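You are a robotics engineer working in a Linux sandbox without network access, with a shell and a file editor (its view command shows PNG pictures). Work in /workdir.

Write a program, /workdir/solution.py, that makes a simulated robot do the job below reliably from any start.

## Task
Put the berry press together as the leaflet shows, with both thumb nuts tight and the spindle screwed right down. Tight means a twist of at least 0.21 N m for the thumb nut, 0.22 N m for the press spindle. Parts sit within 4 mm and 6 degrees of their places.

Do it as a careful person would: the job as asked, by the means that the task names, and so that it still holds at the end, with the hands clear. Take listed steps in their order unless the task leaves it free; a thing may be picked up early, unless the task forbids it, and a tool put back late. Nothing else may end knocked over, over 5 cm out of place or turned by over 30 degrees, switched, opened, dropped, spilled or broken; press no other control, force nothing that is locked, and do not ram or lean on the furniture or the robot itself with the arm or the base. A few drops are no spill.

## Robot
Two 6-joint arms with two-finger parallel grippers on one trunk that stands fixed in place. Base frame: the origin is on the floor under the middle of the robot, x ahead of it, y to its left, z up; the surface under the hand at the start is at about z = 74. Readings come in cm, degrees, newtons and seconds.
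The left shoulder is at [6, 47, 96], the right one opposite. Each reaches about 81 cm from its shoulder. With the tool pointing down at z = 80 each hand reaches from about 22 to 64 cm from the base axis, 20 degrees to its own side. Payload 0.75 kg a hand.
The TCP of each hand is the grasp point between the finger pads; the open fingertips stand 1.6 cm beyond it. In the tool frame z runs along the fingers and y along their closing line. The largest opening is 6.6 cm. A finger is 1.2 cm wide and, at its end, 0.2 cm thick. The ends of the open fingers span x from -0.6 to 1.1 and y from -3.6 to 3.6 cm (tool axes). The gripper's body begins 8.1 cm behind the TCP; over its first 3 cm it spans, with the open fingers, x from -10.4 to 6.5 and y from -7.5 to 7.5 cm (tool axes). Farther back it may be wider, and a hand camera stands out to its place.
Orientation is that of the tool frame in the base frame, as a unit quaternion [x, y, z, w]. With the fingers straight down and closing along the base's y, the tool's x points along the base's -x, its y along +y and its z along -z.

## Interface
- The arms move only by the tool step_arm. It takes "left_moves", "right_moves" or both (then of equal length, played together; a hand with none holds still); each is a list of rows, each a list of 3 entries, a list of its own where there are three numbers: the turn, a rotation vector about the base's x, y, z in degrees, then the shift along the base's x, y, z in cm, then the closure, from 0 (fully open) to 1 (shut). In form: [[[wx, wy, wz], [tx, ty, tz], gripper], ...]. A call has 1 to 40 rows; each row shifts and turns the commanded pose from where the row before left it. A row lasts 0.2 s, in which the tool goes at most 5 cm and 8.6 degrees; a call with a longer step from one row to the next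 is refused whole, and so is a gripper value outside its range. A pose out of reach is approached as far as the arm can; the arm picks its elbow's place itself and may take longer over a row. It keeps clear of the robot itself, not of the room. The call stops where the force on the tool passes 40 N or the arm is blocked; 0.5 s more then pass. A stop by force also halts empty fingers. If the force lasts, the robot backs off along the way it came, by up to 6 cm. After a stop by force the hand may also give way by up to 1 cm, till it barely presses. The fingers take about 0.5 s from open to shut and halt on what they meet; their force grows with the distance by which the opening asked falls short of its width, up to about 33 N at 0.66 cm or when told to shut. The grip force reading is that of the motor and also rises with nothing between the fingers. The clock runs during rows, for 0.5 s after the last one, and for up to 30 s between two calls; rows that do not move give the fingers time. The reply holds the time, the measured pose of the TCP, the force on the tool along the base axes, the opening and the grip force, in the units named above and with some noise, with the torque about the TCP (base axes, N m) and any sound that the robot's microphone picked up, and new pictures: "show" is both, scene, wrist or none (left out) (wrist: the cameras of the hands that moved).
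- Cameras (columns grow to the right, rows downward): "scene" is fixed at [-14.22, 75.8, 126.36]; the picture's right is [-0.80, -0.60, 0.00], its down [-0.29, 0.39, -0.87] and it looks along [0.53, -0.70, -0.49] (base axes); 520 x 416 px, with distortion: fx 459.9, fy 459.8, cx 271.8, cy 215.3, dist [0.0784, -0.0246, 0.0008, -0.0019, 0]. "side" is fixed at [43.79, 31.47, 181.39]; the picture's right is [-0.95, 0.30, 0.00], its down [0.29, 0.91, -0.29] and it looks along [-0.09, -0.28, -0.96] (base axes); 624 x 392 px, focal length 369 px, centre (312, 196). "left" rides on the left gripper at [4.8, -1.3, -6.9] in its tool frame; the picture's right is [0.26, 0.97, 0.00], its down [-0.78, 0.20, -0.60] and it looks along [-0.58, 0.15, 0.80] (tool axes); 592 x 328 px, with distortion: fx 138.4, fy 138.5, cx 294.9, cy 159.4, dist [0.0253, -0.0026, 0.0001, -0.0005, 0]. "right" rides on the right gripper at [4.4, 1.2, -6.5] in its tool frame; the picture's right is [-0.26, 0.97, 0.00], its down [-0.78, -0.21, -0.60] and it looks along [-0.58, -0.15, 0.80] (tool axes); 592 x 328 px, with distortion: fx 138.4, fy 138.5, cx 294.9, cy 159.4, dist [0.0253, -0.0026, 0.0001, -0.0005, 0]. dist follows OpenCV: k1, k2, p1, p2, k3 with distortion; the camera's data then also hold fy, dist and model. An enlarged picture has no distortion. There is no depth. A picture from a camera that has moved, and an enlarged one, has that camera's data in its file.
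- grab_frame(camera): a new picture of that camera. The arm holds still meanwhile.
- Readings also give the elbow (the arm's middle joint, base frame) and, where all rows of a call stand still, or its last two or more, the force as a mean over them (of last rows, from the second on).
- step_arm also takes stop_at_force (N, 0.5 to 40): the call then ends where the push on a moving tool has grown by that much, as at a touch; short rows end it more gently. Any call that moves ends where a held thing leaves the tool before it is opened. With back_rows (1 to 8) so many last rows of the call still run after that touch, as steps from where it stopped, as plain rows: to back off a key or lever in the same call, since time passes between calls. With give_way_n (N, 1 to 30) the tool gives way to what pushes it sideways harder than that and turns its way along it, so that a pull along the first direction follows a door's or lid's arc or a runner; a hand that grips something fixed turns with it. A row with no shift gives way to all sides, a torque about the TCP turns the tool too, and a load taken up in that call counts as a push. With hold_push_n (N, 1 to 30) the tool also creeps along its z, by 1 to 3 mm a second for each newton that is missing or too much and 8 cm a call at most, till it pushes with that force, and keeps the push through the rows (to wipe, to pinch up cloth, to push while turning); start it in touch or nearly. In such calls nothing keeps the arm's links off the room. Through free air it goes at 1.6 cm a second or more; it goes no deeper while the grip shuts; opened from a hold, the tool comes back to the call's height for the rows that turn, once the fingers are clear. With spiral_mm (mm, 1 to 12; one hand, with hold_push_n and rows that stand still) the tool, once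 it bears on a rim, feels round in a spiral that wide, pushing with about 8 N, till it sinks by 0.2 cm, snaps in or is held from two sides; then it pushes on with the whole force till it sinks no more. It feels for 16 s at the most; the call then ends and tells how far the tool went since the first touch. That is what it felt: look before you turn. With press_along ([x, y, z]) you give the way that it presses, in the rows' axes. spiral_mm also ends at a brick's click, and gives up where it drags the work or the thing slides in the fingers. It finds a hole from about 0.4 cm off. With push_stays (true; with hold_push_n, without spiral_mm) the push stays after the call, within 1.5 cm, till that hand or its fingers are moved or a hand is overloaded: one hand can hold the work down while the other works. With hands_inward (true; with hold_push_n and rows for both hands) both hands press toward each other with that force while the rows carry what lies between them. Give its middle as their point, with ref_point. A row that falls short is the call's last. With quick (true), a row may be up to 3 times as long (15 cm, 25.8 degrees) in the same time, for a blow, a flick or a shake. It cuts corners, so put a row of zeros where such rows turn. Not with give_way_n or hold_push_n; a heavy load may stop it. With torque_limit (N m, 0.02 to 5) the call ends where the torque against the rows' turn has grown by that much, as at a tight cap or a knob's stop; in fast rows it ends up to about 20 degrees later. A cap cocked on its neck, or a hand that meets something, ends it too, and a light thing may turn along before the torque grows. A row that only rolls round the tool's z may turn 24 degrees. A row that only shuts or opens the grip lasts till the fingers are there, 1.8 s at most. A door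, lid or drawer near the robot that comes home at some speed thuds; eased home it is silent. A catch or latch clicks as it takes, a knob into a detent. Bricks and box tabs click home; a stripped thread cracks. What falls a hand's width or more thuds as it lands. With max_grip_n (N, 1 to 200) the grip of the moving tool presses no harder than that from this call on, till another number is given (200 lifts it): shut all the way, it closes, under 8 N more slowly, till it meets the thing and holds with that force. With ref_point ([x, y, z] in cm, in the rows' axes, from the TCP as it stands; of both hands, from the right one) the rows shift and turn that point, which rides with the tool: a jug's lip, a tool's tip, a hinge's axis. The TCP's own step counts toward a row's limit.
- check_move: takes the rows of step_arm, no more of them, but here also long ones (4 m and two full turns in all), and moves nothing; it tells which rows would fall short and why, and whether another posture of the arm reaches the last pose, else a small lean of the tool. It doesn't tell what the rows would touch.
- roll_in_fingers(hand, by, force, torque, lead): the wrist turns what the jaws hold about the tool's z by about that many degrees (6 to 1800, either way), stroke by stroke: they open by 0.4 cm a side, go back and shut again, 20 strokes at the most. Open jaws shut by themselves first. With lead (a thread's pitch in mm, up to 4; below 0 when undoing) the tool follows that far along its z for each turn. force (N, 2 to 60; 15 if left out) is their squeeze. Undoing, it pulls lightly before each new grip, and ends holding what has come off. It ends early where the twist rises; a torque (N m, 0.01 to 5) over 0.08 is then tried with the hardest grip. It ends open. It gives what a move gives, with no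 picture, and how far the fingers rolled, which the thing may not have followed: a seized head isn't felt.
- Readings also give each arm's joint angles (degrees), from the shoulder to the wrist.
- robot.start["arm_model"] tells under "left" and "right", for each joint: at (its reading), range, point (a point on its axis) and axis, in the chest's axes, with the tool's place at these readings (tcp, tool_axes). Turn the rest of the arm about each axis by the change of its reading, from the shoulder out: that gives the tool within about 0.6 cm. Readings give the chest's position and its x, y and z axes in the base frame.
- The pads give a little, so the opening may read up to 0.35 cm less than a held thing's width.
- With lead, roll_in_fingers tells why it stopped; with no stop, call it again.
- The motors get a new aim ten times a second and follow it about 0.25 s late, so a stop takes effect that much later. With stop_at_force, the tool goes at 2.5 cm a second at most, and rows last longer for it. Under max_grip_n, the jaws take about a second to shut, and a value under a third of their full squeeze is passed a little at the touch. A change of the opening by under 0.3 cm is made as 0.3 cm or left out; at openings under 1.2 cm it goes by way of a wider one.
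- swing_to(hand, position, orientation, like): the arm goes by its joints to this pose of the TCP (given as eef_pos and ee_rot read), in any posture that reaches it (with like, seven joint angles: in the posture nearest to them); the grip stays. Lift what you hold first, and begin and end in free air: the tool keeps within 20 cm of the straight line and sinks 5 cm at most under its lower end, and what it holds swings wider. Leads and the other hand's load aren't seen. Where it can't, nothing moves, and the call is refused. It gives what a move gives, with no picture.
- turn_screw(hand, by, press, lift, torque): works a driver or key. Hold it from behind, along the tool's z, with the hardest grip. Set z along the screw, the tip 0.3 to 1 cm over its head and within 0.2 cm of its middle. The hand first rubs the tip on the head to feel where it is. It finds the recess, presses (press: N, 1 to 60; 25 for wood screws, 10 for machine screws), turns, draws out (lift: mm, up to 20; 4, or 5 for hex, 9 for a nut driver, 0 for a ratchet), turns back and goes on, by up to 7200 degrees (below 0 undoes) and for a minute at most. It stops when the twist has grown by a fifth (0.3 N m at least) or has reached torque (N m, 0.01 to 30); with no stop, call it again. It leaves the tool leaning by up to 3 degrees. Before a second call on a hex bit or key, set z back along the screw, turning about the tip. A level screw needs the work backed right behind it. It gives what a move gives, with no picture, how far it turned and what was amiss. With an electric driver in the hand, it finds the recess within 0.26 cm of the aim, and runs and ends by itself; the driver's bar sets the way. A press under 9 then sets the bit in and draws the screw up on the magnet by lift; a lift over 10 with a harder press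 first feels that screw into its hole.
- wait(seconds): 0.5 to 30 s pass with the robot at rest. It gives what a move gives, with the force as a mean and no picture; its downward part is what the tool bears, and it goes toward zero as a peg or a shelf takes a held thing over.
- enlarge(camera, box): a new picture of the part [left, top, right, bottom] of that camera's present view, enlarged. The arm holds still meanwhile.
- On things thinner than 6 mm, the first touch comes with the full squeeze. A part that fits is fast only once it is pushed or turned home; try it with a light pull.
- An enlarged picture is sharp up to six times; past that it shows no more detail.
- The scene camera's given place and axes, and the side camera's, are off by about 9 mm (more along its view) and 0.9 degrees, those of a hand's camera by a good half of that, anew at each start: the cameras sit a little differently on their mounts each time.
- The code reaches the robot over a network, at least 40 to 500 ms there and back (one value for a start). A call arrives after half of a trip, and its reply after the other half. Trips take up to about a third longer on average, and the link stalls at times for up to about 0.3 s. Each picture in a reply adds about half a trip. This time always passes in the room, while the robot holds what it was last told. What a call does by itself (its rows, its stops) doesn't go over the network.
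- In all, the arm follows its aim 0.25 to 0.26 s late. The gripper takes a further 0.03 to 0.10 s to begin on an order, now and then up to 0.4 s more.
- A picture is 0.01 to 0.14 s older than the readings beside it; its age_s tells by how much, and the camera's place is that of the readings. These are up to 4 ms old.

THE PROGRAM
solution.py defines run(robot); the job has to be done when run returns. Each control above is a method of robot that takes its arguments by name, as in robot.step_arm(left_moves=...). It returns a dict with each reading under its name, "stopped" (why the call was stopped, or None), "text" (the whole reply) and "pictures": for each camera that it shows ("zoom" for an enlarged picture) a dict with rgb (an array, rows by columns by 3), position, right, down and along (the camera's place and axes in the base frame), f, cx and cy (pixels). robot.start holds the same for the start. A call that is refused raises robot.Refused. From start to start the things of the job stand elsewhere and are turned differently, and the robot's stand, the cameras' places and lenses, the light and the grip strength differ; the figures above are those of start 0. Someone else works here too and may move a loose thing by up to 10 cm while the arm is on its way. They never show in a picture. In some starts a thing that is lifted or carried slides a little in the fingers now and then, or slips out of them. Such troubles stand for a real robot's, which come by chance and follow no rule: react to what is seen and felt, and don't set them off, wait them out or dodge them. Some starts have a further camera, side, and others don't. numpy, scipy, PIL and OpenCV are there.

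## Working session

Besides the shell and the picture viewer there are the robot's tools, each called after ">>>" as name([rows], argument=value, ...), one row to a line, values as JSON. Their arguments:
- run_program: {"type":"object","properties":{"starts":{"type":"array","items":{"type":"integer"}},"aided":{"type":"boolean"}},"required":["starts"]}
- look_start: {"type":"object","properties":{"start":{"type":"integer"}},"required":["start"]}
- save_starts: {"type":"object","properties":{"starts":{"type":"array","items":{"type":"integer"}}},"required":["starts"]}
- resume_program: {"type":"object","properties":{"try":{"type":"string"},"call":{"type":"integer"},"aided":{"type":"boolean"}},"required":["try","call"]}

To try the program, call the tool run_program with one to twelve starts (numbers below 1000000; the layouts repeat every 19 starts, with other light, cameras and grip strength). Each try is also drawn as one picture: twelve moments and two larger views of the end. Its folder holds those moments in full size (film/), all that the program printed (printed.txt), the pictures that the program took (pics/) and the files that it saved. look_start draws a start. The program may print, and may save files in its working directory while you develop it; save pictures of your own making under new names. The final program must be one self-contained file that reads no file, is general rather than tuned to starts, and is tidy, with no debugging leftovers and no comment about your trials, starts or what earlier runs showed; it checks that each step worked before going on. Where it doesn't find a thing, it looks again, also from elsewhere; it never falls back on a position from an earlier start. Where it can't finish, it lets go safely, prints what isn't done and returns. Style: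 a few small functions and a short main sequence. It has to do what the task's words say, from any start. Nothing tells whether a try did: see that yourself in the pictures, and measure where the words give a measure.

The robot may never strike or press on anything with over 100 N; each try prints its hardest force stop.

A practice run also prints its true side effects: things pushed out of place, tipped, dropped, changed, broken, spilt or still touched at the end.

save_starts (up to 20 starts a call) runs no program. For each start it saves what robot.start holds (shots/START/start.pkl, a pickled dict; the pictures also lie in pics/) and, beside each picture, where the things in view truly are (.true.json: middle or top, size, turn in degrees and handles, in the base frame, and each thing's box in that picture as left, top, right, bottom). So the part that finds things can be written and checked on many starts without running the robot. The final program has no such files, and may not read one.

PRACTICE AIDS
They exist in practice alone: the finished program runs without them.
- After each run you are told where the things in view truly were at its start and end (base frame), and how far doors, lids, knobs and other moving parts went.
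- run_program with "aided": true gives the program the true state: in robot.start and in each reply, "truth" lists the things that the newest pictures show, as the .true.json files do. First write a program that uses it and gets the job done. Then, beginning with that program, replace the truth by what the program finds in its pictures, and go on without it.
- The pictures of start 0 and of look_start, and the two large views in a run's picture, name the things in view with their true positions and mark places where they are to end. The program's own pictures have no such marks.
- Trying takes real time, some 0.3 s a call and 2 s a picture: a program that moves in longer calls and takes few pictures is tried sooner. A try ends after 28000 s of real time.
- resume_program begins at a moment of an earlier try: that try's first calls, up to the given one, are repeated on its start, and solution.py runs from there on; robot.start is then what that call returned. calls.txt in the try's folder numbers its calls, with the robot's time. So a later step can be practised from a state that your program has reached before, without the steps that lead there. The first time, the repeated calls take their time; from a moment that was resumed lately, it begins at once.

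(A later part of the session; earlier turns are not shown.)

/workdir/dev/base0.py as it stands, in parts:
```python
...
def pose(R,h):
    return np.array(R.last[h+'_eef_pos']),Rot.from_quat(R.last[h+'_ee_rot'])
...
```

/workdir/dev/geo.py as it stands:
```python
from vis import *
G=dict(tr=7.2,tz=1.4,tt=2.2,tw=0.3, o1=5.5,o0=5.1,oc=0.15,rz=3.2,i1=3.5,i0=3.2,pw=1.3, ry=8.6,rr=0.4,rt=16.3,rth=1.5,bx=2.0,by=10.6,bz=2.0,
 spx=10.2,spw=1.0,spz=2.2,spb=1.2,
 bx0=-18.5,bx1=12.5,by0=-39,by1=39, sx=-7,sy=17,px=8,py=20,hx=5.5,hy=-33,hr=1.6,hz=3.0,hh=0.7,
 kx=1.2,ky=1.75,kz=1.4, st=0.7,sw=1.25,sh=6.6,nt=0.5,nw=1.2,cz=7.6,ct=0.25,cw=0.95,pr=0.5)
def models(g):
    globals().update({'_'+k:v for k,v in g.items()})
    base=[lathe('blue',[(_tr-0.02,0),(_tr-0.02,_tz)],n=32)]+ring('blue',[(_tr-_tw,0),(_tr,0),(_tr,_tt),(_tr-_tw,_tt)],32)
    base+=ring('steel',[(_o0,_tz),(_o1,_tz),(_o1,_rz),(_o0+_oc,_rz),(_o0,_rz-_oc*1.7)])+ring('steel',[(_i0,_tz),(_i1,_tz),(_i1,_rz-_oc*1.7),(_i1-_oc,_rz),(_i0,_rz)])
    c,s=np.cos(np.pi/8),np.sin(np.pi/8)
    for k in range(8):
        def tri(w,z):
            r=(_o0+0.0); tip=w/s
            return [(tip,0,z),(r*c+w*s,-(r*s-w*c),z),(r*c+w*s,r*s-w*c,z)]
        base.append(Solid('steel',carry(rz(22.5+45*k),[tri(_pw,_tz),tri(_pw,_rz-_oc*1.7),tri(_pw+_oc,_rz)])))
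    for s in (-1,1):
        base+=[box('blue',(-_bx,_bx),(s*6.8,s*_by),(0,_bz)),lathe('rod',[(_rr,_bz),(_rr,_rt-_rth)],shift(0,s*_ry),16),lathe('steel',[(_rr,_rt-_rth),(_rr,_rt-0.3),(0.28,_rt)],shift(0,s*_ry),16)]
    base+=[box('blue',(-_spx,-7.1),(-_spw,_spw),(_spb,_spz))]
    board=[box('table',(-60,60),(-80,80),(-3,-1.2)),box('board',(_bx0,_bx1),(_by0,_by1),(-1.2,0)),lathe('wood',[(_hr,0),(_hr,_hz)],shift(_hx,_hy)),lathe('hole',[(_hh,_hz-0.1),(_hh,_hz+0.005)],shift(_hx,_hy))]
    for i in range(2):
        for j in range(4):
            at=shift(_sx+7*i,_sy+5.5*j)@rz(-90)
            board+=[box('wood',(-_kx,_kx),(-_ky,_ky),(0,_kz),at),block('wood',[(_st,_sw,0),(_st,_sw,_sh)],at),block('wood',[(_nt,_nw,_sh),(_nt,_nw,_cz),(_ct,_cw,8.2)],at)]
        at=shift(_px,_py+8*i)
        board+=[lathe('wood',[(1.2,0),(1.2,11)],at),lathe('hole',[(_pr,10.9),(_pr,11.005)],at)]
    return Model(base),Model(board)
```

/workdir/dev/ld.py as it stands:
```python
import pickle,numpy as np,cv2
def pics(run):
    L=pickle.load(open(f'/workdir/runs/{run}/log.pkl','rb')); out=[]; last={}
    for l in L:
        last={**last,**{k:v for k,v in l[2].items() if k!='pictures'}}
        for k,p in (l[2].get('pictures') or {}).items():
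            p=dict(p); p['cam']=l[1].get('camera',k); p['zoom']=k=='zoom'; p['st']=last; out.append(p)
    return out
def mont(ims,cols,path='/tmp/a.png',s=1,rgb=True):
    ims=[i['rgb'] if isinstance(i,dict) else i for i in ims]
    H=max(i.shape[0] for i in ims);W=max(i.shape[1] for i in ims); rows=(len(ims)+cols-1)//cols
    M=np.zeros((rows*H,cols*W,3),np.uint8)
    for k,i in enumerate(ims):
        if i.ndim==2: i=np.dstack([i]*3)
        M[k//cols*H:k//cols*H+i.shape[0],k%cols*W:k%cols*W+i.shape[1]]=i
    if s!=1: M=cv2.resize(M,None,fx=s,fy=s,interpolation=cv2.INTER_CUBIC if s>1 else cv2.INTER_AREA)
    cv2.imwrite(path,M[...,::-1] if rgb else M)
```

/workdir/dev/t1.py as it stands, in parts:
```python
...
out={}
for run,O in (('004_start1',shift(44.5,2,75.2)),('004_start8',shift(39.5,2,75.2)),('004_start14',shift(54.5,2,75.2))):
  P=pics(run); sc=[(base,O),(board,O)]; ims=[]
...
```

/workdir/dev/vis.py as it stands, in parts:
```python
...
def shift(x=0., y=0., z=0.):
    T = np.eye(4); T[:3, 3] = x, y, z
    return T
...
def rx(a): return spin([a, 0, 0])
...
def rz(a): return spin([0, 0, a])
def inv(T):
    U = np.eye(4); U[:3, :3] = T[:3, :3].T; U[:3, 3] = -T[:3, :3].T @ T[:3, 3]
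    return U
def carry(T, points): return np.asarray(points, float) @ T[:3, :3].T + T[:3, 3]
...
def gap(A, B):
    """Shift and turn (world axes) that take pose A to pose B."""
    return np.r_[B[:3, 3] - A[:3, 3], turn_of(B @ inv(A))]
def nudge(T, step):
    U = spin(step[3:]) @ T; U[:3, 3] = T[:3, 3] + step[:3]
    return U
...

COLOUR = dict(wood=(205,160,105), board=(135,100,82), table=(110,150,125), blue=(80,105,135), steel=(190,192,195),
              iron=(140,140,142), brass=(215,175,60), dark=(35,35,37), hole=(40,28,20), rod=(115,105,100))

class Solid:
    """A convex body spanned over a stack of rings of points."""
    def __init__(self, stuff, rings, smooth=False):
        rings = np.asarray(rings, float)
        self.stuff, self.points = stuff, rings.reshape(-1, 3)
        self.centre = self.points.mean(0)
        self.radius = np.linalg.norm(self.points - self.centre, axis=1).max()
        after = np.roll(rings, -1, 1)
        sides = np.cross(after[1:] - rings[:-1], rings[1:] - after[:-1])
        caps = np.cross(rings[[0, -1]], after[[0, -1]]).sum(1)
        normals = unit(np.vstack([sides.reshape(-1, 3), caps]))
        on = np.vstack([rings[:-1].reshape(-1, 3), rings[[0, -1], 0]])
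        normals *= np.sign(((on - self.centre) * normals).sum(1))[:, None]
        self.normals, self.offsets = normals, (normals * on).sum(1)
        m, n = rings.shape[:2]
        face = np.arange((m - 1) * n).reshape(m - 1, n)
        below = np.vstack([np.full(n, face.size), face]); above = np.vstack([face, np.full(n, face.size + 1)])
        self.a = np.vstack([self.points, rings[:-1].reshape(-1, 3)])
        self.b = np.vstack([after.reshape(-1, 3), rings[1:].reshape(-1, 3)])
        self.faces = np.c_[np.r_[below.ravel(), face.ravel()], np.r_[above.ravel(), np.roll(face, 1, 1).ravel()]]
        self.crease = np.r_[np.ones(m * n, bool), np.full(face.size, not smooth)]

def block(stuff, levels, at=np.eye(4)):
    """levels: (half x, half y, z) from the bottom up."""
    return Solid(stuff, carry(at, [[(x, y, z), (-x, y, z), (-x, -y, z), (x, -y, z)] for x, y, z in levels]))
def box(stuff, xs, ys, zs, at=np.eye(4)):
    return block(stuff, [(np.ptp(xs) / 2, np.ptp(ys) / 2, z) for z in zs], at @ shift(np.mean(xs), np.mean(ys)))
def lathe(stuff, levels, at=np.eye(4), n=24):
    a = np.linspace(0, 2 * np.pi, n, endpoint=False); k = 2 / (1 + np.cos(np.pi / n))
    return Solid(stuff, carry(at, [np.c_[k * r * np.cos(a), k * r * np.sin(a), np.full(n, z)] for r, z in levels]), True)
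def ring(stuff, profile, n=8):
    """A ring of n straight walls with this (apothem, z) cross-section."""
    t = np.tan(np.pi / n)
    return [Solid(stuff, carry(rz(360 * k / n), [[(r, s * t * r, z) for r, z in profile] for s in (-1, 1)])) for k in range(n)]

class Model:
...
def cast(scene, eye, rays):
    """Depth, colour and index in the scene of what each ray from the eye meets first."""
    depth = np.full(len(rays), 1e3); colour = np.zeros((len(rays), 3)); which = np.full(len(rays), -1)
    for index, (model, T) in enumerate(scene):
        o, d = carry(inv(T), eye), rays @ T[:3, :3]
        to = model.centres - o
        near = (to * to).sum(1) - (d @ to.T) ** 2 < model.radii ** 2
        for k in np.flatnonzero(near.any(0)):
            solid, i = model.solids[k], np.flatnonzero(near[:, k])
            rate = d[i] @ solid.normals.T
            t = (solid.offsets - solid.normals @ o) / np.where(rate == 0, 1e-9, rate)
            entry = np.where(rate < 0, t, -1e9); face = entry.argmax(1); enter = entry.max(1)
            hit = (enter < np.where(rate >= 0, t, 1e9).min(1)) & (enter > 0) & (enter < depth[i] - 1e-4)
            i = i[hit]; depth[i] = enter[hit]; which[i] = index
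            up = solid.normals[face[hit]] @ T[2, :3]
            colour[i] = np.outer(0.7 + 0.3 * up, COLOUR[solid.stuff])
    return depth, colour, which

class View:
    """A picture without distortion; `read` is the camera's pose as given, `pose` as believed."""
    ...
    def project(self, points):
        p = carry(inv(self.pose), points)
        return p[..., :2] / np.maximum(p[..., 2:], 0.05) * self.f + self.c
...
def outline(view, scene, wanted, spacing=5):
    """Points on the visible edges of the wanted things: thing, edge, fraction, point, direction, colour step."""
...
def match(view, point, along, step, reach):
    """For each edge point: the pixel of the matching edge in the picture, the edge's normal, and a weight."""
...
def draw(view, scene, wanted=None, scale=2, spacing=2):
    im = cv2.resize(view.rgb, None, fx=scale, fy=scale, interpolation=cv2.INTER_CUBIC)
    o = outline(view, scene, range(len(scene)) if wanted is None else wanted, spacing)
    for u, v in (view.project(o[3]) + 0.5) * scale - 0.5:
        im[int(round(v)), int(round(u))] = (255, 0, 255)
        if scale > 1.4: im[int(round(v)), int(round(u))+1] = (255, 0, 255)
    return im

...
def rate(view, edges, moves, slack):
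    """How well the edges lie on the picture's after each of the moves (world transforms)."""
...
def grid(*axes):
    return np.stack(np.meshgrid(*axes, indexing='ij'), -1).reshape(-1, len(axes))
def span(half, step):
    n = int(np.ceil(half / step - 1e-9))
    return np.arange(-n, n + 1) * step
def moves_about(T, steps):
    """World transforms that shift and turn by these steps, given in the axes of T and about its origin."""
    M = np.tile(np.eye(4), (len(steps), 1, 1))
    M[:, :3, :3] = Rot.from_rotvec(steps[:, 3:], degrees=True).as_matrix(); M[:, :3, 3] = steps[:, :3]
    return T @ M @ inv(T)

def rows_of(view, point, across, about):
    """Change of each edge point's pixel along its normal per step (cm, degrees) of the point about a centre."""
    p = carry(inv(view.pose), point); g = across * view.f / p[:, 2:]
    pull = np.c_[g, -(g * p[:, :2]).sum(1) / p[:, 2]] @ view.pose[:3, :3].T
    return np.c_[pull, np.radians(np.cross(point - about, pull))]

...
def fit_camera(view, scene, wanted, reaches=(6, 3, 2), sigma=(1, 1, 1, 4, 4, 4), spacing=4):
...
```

View /tmp/a.png

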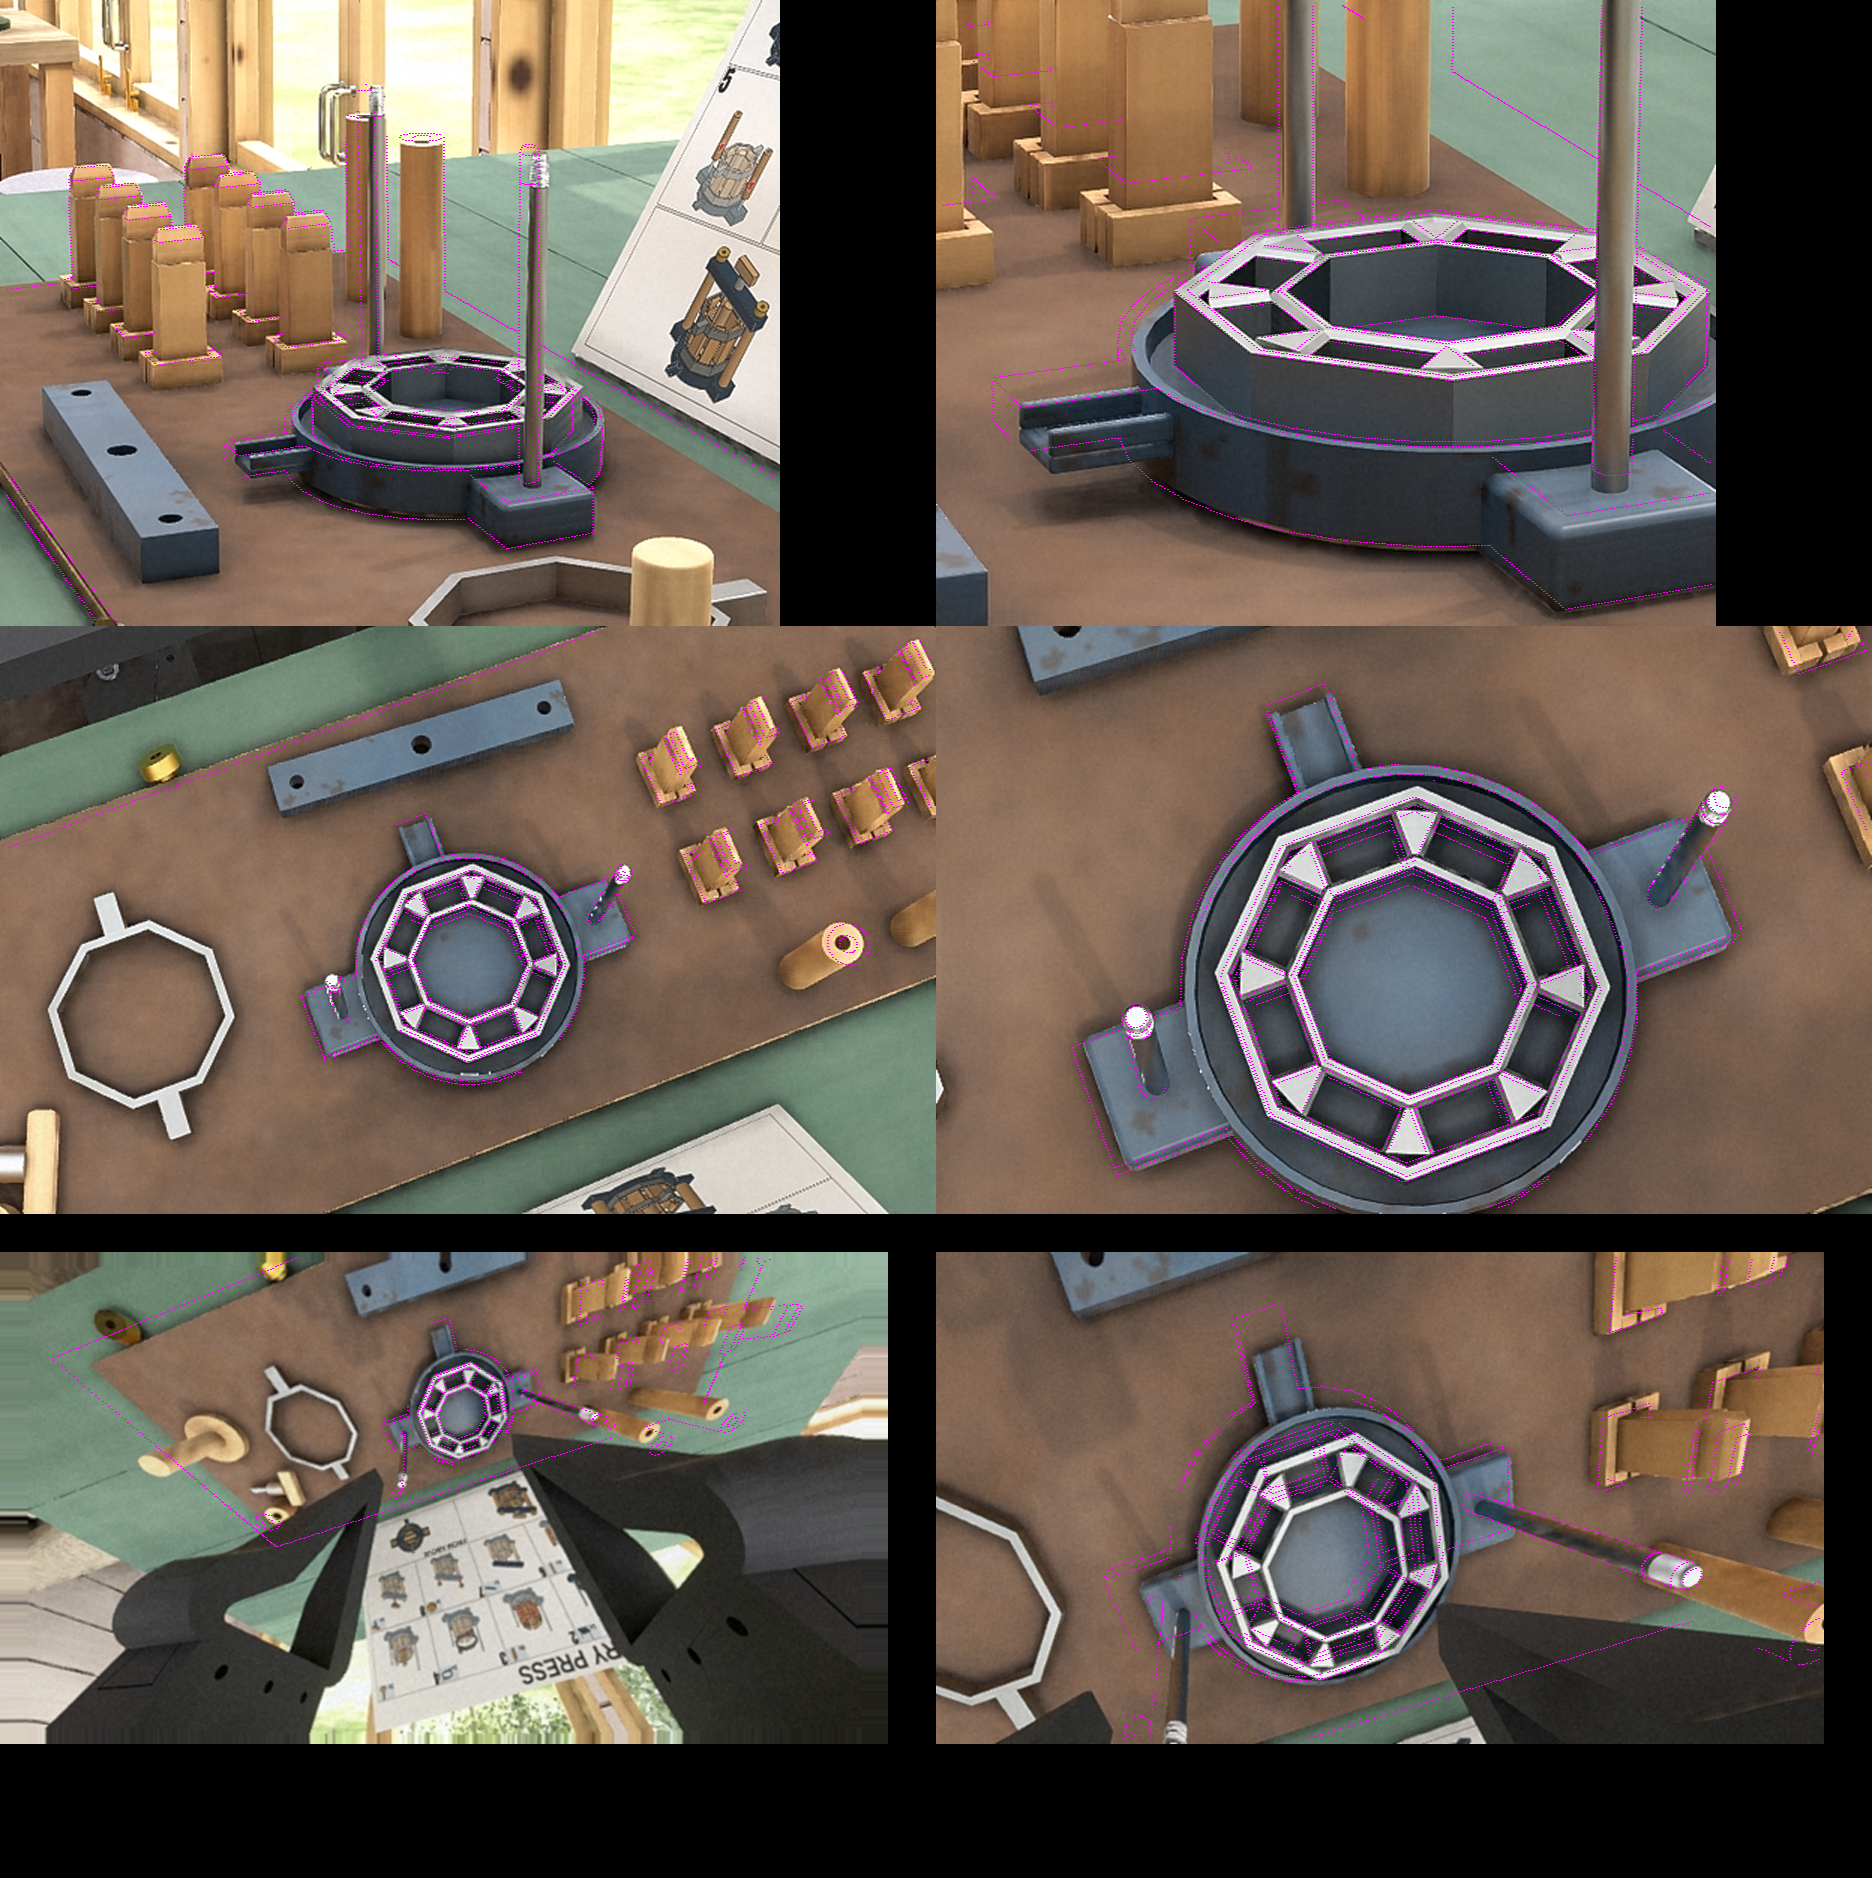

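```bash
cd /workdir/dev; python3 - <<'E'
s=open('vis.py').read()
a=s.index('COLOUR = dict'); b=s.index('class Solid')
s=s[:a]+'''COLOUR = dict(wood=((180, 130, 80), (225, 185, 130)), board=((110, 85, 65), (135, 100, 82)), table=((110, 150, 125),) * 2,
              blue=((45, 60, 75), (90, 112, 138)), steel=((65, 68, 70), (215, 215, 215)), brass=((160, 125, 35), (230, 195, 80)),
              dark=((40, 40, 42),) * 2, hole=((40, 28, 20),) * 2, rod=((100, 88, 80),) * 2, tip=((205, 205, 208),) * 2,
              shade=((50, 58, 68),) * 2)

'''+s[b:]
s=s.replace('''            up = solid.normals[face[hit]] @ T[2, :3]
            colour[i] = np.outer(0.7 + 0.3 * up, COLOUR[solid.stuff])''','''            lit = np.clip(solid.normals[face[hit]] @ T[2, :3], 0, 1) ** 4
            colour[i] = np.c_[1 - lit, lit] @ COLOUR[solid.stuff]''')
open('vis.py','w').write(s)
s=open('geo.py').read()
s=s.replace("base=[lathe('blue',[(_tr-0.02,0),(_tr-0.02,_tz)],n=32)]","base=[lathe('shade',[(_tr-0.1,0),(_tr-0.1,_tz)],n=32),lathe('blue',[(_i0+0.1,_tz-0.1),(_i0+0.1,_tz+0.01)])]")
s=s.replace("lathe('steel',[(_rr,_rt-_rth)","lathe('tip',[(_rr,_rt-_rth)")
s=s.replace("tr=7.2","tr=7.1").replace("o1=5.5,o0=5.1","o1=5.6,o0=5.1").replace("i1=3.5,i0=3.2","i1=3.55,i0=3.15").replace("by=10.6","by=10.4").replace("spx=10.2","spx=10.0").replace("bx0=-18.5,bx1=12.5","bx0=-19,bx1=11.5")
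open('geo.py','w').write(s)
E
cat > bundle.py <<'E'
from ld import *; from vis import *
np.set_printoptions(precision=2,suppress=True,linewidth=200)
def bundle(G,free,mk,groups,reaches,objs=None,camsig=(1,1,1,4,4,4),verbose=True):
    """groups: list of (views, scenefn(models)->scene, wanted); camera delta shared in group. objs: dict name->pose (free poses), scene entries may be (model,name)"""
    objs=objs or {}; on=list(objs); o0={k:v.copy() for k,v in objs.items()}
    res=lambda sc:[(m,objs[T] if isinstance(T,str) else T) for m,T in sc]
    for reach in reaches:
        M=mk(G); D=[mk({**G,k:G[k]+0.01}) for k in free]
        n=len(free)+6*len(groups)+6*len(on); H=np.zeros((n,n)); b=np.zeros(n); st=[]
        for gi,(views,fn,wanted) in enumerate(groups):
            sc0=fn(M); sc=res(sc0); scs=[fn(d) for d in D]
            for v in views:
                th,ed,fr,pt,al,sp=outline(v,sc,wanted,4)
                if len(pt)<5: continue
                r=max(2,int(round(reach*v.f[0]/np.median(np.linalg.norm(pt-v.pose[:3,3],axis=1)))))
                tg,ac,w=match(v,pt,al,sp,r); miss=((tg-v.project(pt))*ac).sum(1)
                w0=w; w=w/(1+(miss/max(0.7,r/3))**2)**2
                J=np.zeros((len(pt),n)); R=rows_of(v,pt,ac,v.pose[:3,3]); o=len(free)+6*gi; J[:,o:o+6]=-R
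                for t in wanted:
                    i=th==t; m,T=sc[t]; f=fr[i][:,None]; e=ed[i]
                    if isinstance(sc0[t][1],str):
                        o=len(free)+6*len(groups)+6*on.index(sc0[t][1]); J[i,o:o+6]=rows_of(v,pt[i],ac[i],T[:3,3])
                    for k,s2 in enumerate(scs):
                        m2=s2[t][0]; d=((m2.a[e]-m.a[e])*(1-f)+(m2.b[e]-m.b[e])*f)@T[:3,:3].T/0.01
                        J[i,k]=(R[i,:3]*d).sum(1)
                H+=J.T@(w[:,None]*J); b+=J.T@(w*miss); st.append(np.mean(w0*(abs(miss)<1)))
        pr=np.r_[np.full(len(free),1/0.1**2),np.tile(1/np.square(camsig),len(groups)),np.tile([400,400,400,4,4,4],len(on))]
        off=np.zeros(n)
        for k,nm in enumerate(on): o=len(free)+6*len(groups)+6*k; off[o:o+6]=gap(o0[nm],objs[nm])
        C=np.linalg.inv(H+np.diag(pr)); d=C@(b-pr*off)
        for k,nm in enumerate(free): G[nm]+=d[k]
        for gi,(views,_,_) in enumerate(groups):
            for v in views: v.pose=nudge(v.pose,d[len(free)+6*gi:][:6])
        for k,nm in enumerate(on): objs[nm]=nudge(objs[nm],d[len(free)+6*len(groups)+6*k:][:6])
        if verbose: print(reach,np.mean(st).round(3),end='; ')
    print('\n'+' '.join(f'{k}={G[k]:.2f}'+('?' if C[i,i]>0.02**2 else '') for i,k in enumerate(free)))
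def coarse(v,sc,wanted,deg,slack,roll=0):
    e=outline(v,sc,wanted,7); st=np.degrees(slack/v.f[0])
    M=moves_about(v.pose,grid([0],[0],[-1,0,1] if roll else [0],span(deg,st),span(deg,st),span(roll,3)))
    s=rate(v,e,M,slack); v.pose=inv(M[s.argmax()])@v.pose; return s.max()
RUNS=(('004_start1',shift(44.5,2,75.2)),('004_start8',shift(39.5,2,75.2)),('004_start14',shift(54.5,2,75.2)))
E
cat > t2.py <<'E'
from bundle import *; from geo import *
M=models(G); groups=[]; keys=[]
for run,O in RUNS:
    P=pics(run); fn=lambda M,O=O:[(M[0],O),(M[1],O)]
    for idx in ([5,4,6,7,8,9],[16,15,17,18,19,20]):
        vs=[View(P[i]) for i in idx]; coarse(vs[0],fn(M),[0,1],2.5,5); fit_camera(vs[0],fn(M),[0,1],(6,4,3))
        for v in vs: v.pose=vs[0].pose.copy(); v.maps={}
        groups.append((vs,fn,[0,1])); keys.append((run,idx[0]))
    del P
free=[k for k in G if k not in('sw','st')]
bundle(G,free,models,groups,[0.6,0.5,0.4,0.3,0.3,0.2,0.2,0.15,0.15,0.1])
for g in groups: print(gap(g[0][0].read,g[0][0].pose))
M=models(G); mont([draw(groups[a][0][b],groups[a][1](M),scale=1.5) for a,b in((0,2),(1,2),(2,5),(3,1))],2)
pickle.dump((G,{k:g[0][0].pose for k,g in zip(keys,groups)}),open('/tmp/G1.pkl','wb'))
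E
time python3 t2.py
```

```text
0.6 0.22; 0.5 0.308; 0.4 0.376; 0.3 0.434; 0.3 0.436; 0.2 0.495; 0.2 0.515; 0.15 0.512; 0.15 0.551; 0.1 0.549; 
tr=7.18 tz=2.00 tt=2.50 tw=0.31 o1=5.75 o0=5.41 oc=-0.32 rz=3.80 i1=3.48 i0=3.33 pw=1.37 ry=8.59 rr=0.39 rt=16.43 rth=1.36 bx=2.14 by=10.37 bz=1.92 spx=9.96 spw=1.11 spz=2.07 spb=1.55 bx0=-19.17 bx1=10.90 by0=-38.86? by1=38.97 sx=-7.50 sy=17.00 px=7.50 py=20.01 hx=5.48? hy=-33.04? hr=1.26? hz=3.61? hh=0.66? kx=1.30 ky=1.83 kz=1.38 sh=6.38 nt=0.38 nw=1.24 cz=7.63 ct=0.13 cw=1.05 pr=0.44
[-1.04 -0.27  0.65  0.27 -0.84  0.5 ]
[-1.29  0.31  0.    0.14 -0.36 -0.3 ]
[ 0.66  0.81  0.19 -0.25 -0.46  0.49]
[-0.57  0.24  1.22  0.37 -0.21  0.16]
[-0.81 -0.97 -0.23 -0.32 -0.15 -0.31]
[ 0.86  3.9   0.67 -1.52  0.52  0.08]
real	0m22.041s
user	0m37.220s
sys	0m0.343s
```

View /tmp/a.png

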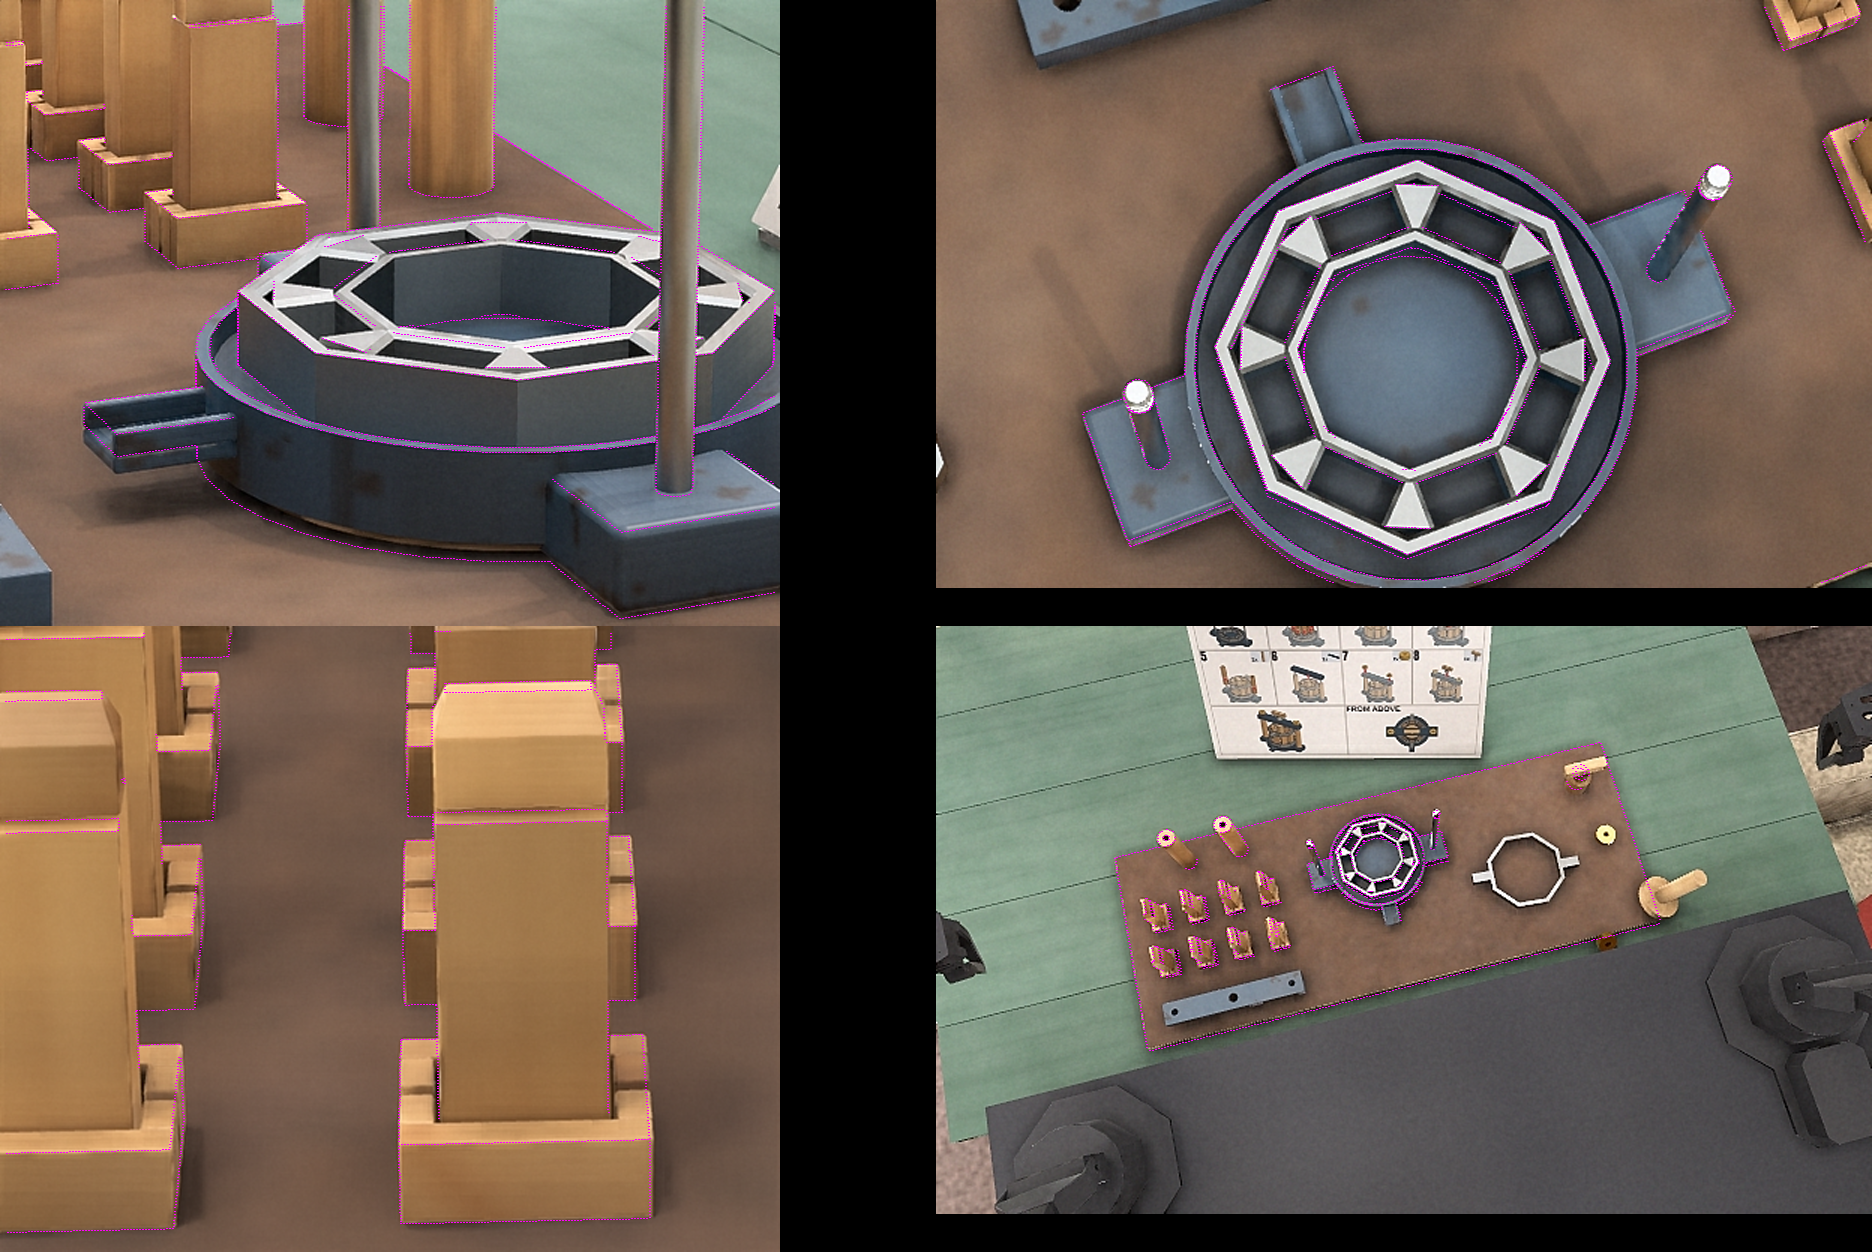

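```bash
cd /workdir/dev; cat > geo.py <<'E'
from vis import *
G=dict(tr=7.18,tz=2.0,tt=2.5,tw=0.3, o1=5.75,o0=5.38,rz=3.8,i1=3.7,i0=3.35,pw=1.42,wr=5.3, ry=8.6,rr=0.39,rt=16.4,rth=1.4,rtr=0.3,bx=2.15,by=10.4,bz=1.95,
 spx=9.96,spw=1.1,spz=2.1,spb=1.2,
 bx0=-19,bx1=11,by0=-39,by1=39, hx=5,hy=-33,hr=1.6,hz=3.6,hh=0.7,
 kx=1.3,ky=1.83,kz=1.4, st=0.7,sw=1.25,sh=6.4,nt=0.4,nw=1.24,cz=7.6,ct=0.15,cw=1.05,pr=0.45,
 h1=5.45,h0=4.95,hH=1.6,lw=0.7,ll=8.1, rd=3.2,rdz=1.2,rc=0.3,rs=1.1,rz2=9.5, bh=0.45,bm=0.65,bp=8.6, nr=1.45,nh=0.8,nz=0.5,nb=0.42,
 shw=0.8,shz=5.4,scr=1.1,scz=3.4,sr=0.58,str=0.35,stz=0.5)
def models(g):
    globals().update({'_'+k:v for k,v in g.items()})
    base=[lathe('shade',[(_tr-0.1,0.3),(_tr-0.1,_tz)],n=32),lathe('blue',[(_i0+0.3,_tz-0.1),(_i0+0.3,_tz+0.01)])]+ring('blue',[(_tr-_tw,0.3),(_tr,0.3),(_tr,_tt),(_tr-_tw,_tt)],32)
    base+=ring('steel',[(_o0-0.12,_tz),(_o1,_tz),(_o1,_rz),(_o0,_rz),(_o0-0.12,_rz-0.25)])+ring('steel',[(_i0,_tz),(_i1+0.12,_tz),(_i1+0.12,_rz-0.25),(_i1,_rz),(_i0,_rz)])
    c,s=np.cos(np.pi/8),np.sin(np.pi/8)
    for k in range(8):
        def tri(w,z):
            h=(_wr*s-w)/c
            return [(w/s,0,z),(_wr,-h,z),(_wr,h,z)]
        base.append(Solid('steel',carry(rz(22.5+45*k),[tri(_pw-0.12,_tz),tri(_pw-0.12,_rz-0.25),tri(_pw,_rz)])))
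    for s in (-1,1):
        base+=[box('blue',(-_bx,_bx),(s*6.8,s*_by),(0,_bz)),lathe('rod',[(_rr,_bz),(_rr,_rt-_rth)],shift(0,s*_ry),16),lathe('tip',[(_rr,_rt-_rth),(_rr,_rt-0.25),(_rtr,_rt)],shift(0,s*_ry),16)]
    base+=[box('blue',(-_spx,-7.1),(-_spw,_spw),(_spb,_spz))]
    board=[box('table',(-60,60),(-80,80),(-3,-1.2)),box('board',(_bx0,_bx1),(_by0,_by1),(-1.2,0)),lathe('wood',[(_hr,0),(_hr,_hz)],shift(_hx,_hy)),lathe('hole',[(_hh,_hz-0.1),(_hh,_hz+0.005)],shift(_hx,_hy))]
    for i in range(2):
        for j in range(4):
            at=shift(-7.5+7*i,17+5.5*j)@rz(-90)
            board+=[box('wood',(-_kx,_kx),(-_ky,_ky),(0,_kz),at),block('wood',[(_st,_sw,0),(_st,_sw,_sh)],at),block('wood',[(_nt,_nw,_sh),(_nt,_nw,_cz),(_ct,_cw,8.2)],at)]
        at=shift(7.5,20+8*i)
        board+=[lathe('wood',[(1.2,0),(1.2,11)],at),lathe('hole',[(_pr,10.9),(_pr,11.005)],at)]
    hoop=ring('steel',[(_h0,0),(_h1,0),(_h1,_hH),(_h0,_hH)])+[box('steel',(-_lw,_lw),(s*5.4,s*_ll),(0,_hH)) for s in(-1,1)]
    ram=[lathe('wood',[(_rd-_rc,0),(_rd,_rc),(_rd,_rdz)],n=32),lathe('wood',[(_rs,_rdz),(_rs,_rz2)])]
    beam=[box('blue',(-10.2,10.2),(-1.6,1.6),(0,2))]+[lathe('hole',[(r,-0.005),(r,2.005)],shift(x),16) for x,r in((-_bp,_bh),(0,_bm),(_bp,_bh))]
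    nut=[lathe('brass',[(_nh,0),(_nh,_nz)]),lathe('brass',[(_nr,_nz),(_nr,1.6)]),lathe('hole',[(_nb,-0.005),(_nb,1.605)],n=16)]
    sp=[block('wood',[(3.0,_shw-0.2,_shz),(3.2,_shw,_shz+0.2),(3.2,_shw,6.8),(3.0,_shw-0.2,7)]),lathe('tip',[(_scr,_scz),(_scr,_shz)]),lathe('tip',[(_str,0),(_sr,_stz),(_sr,_scz)],n=16)]
    return dict(base=Model(base),board=Model(board),hoop=Model(hoop),ram=Model(ram),beam=Model(beam),nut=Model(nut),spindle=Model(sp))
E
cat > t2.py <<'E'
from bundle import *; from geo import *
import json
_,cams=pickle.load(open('/tmp/G1.pkl','rb'))
M=models(G); groups=[]; keys=[]; objs={}
for run,O in RUNS:
    O=shift(0.5)@O
    P=pics(run); things=[]
    tr={}
    for p in P:
        for t in p['st']['truth']['things'] if isinstance(p['st']['truth'],dict) else p['st']['truth']: tr[t['name'],tuple(t['centre'])]=t
    for t in tr.values():
        k=t['name'].split()[1]
        if k in('stave','post') or t['tilt'] not in(0,90): continue
        nm=run+k+str(len(things)); objs[nm]=shift(*t['centre'])@rz(t['yaw'])@rx(t['tilt'])@shift(0,0,-t['size'][2]/2); things.append((k,nm))
        if t['tilt']==90:
            v=View(P[16]); v.pose=cams[run,16]
            if (objs[nm][:3,2]@[0,1,0])<0: objs[nm]=shift(*t['centre'])@rz(t['yaw'])@rx(-90)@shift(0,0,-t['size'][2]/2)
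    fn=lambda M,O=O,things=things:[(M['base'],O),(M['board'],O)]+[(M[k],nm) for k,nm in things]
    W=list(range(2+len(things))); res=lambda sc:[(m,objs[T] if isinstance(T,str) else T) for m,T in sc]
    for idx in ([5,4]+list(range(6,15)),[16,15]+list(range(17,26))):
        vs=[View(P[i]) for i in idx]
        vs[0].pose=shift(0.5)@cams[run,idx[0]]
        if run=='004_start14' and idx[0]==16: vs[0].pose=vs[0].read.copy(); coarse(vs[0],res(fn(M)),W,2.5,4,3); fit_camera(vs[0],res(fn(M)),W,(8,6,4,3,3))
        for v in vs: v.pose=vs[0].pose.copy(); v.maps={}
        groups.append((vs,fn,W)); keys.append((run,idx[0]))
    for i in (28,32,36,46,48,54,58,66,68,74):
        v=View(P[i]); s=coarse(v,res(fn(M)),W,12,3,6); q=fit_camera(v,res(fn(M)),W,(5,4,3,2,2)); z=View(P[i+1]); z.pose=v.pose@inv(v.read)@z.read; v.maps={}
        q2=fit_camera(z,res(fn(M)),W,(6,4,3)); 
        if q2>0.45: groups.append(([z],fn,W)); keys.append((run,i+1))
    del P
print(len(groups))
free=[k for k in G if k not in('sw','st')]
bundle(G,free,models,groups,[0.3,0.3,0.2,0.2,0.15,0.15,0.1,0.1],objs)
for g in groups:
    if len(g[0])>1: print(gap(g[0][0].read,g[0][0].pose))
res=lambda sc:[(m,objs[T] if isinstance(T,str) else T) for m,T in sc]
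M=models(G); k8=keys.index(('004_start8',5))
mont([draw(groups[a][0][b],res(groups[a][1](M)),scale=1) for a,b in((0,6),(0,9),(1,9),(k8,3),(k8,7),(k8,10),(2,0),(k8+2,0),(1,7))],3)
pickle.dump((G,{k:g[0][0].pose for k,g in zip(keys,groups)},objs),open('/tmp/G2.pkl','wb'))
E
export OMP_NUM_THREADS=1; time python3 t2.py
```

```text
34
0.3 0.537; 0.3 0.613; 0.2 0.636; 0.2 0.636; 0.15 0.639; 0.15 0.639; 0.1 0.639; 0.1 0.64; 
tr=7.19 tz=2.02 tt=2.51 tw=0.32 o1=5.76 o0=5.37 rz=3.81 i1=3.63 i0=3.33 pw=1.41 wr=5.40 ry=8.59 rr=0.39 rt=16.41 rth=1.35 rtr=0.30 bx=2.14 by=10.36 bz=1.93 spx=9.97 spw=1.11 spz=2.07 spb=1.13 bx0=-18.90 bx1=10.89 by0=-38.83 by1=38.84 hx=5.01 hy=-32.99 hr=1.70 hz=3.20 hh=0.70 kx=1.30 ky=1.85 kz=1.38 sh=6.38 nt=0.37 nw=1.25 cz=7.65 ct=0.13 cw=1.05 pr=0.44 h1=5.47 h0=4.94 hH=1.62 lw=0.68 ll=8.07 rd=3.19 rdz=1.40? rc=0.34? rs=1.20 rz2=9.52? bh=0.47 bm=0.65 bp=8.59 nr=1.42 nh=0.78 nz=0.50 nb=0.40 shw=0.75 shz=5.20 scr=1.10 scz=3.05 sr=0.59 str=0.30 stz=0.68?
[-0.56 -0.27  0.68  0.25 -0.85  0.5 ]
[-0.81  0.29  0.01  0.16 -0.37 -0.29]
[ 1.21  0.78  0.1  -0.29 -0.47  0.45]
[-0.19  0.22  1.18  0.38 -0.28  0.15]
[-0.32 -0.96 -0.24 -0.34 -0.15 -0.31]
[ 0.4   0.46  0.48  0.35 -0.    0.08]
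real	0m56.034s
user	0m55.849s
sys	0m0.752s
```

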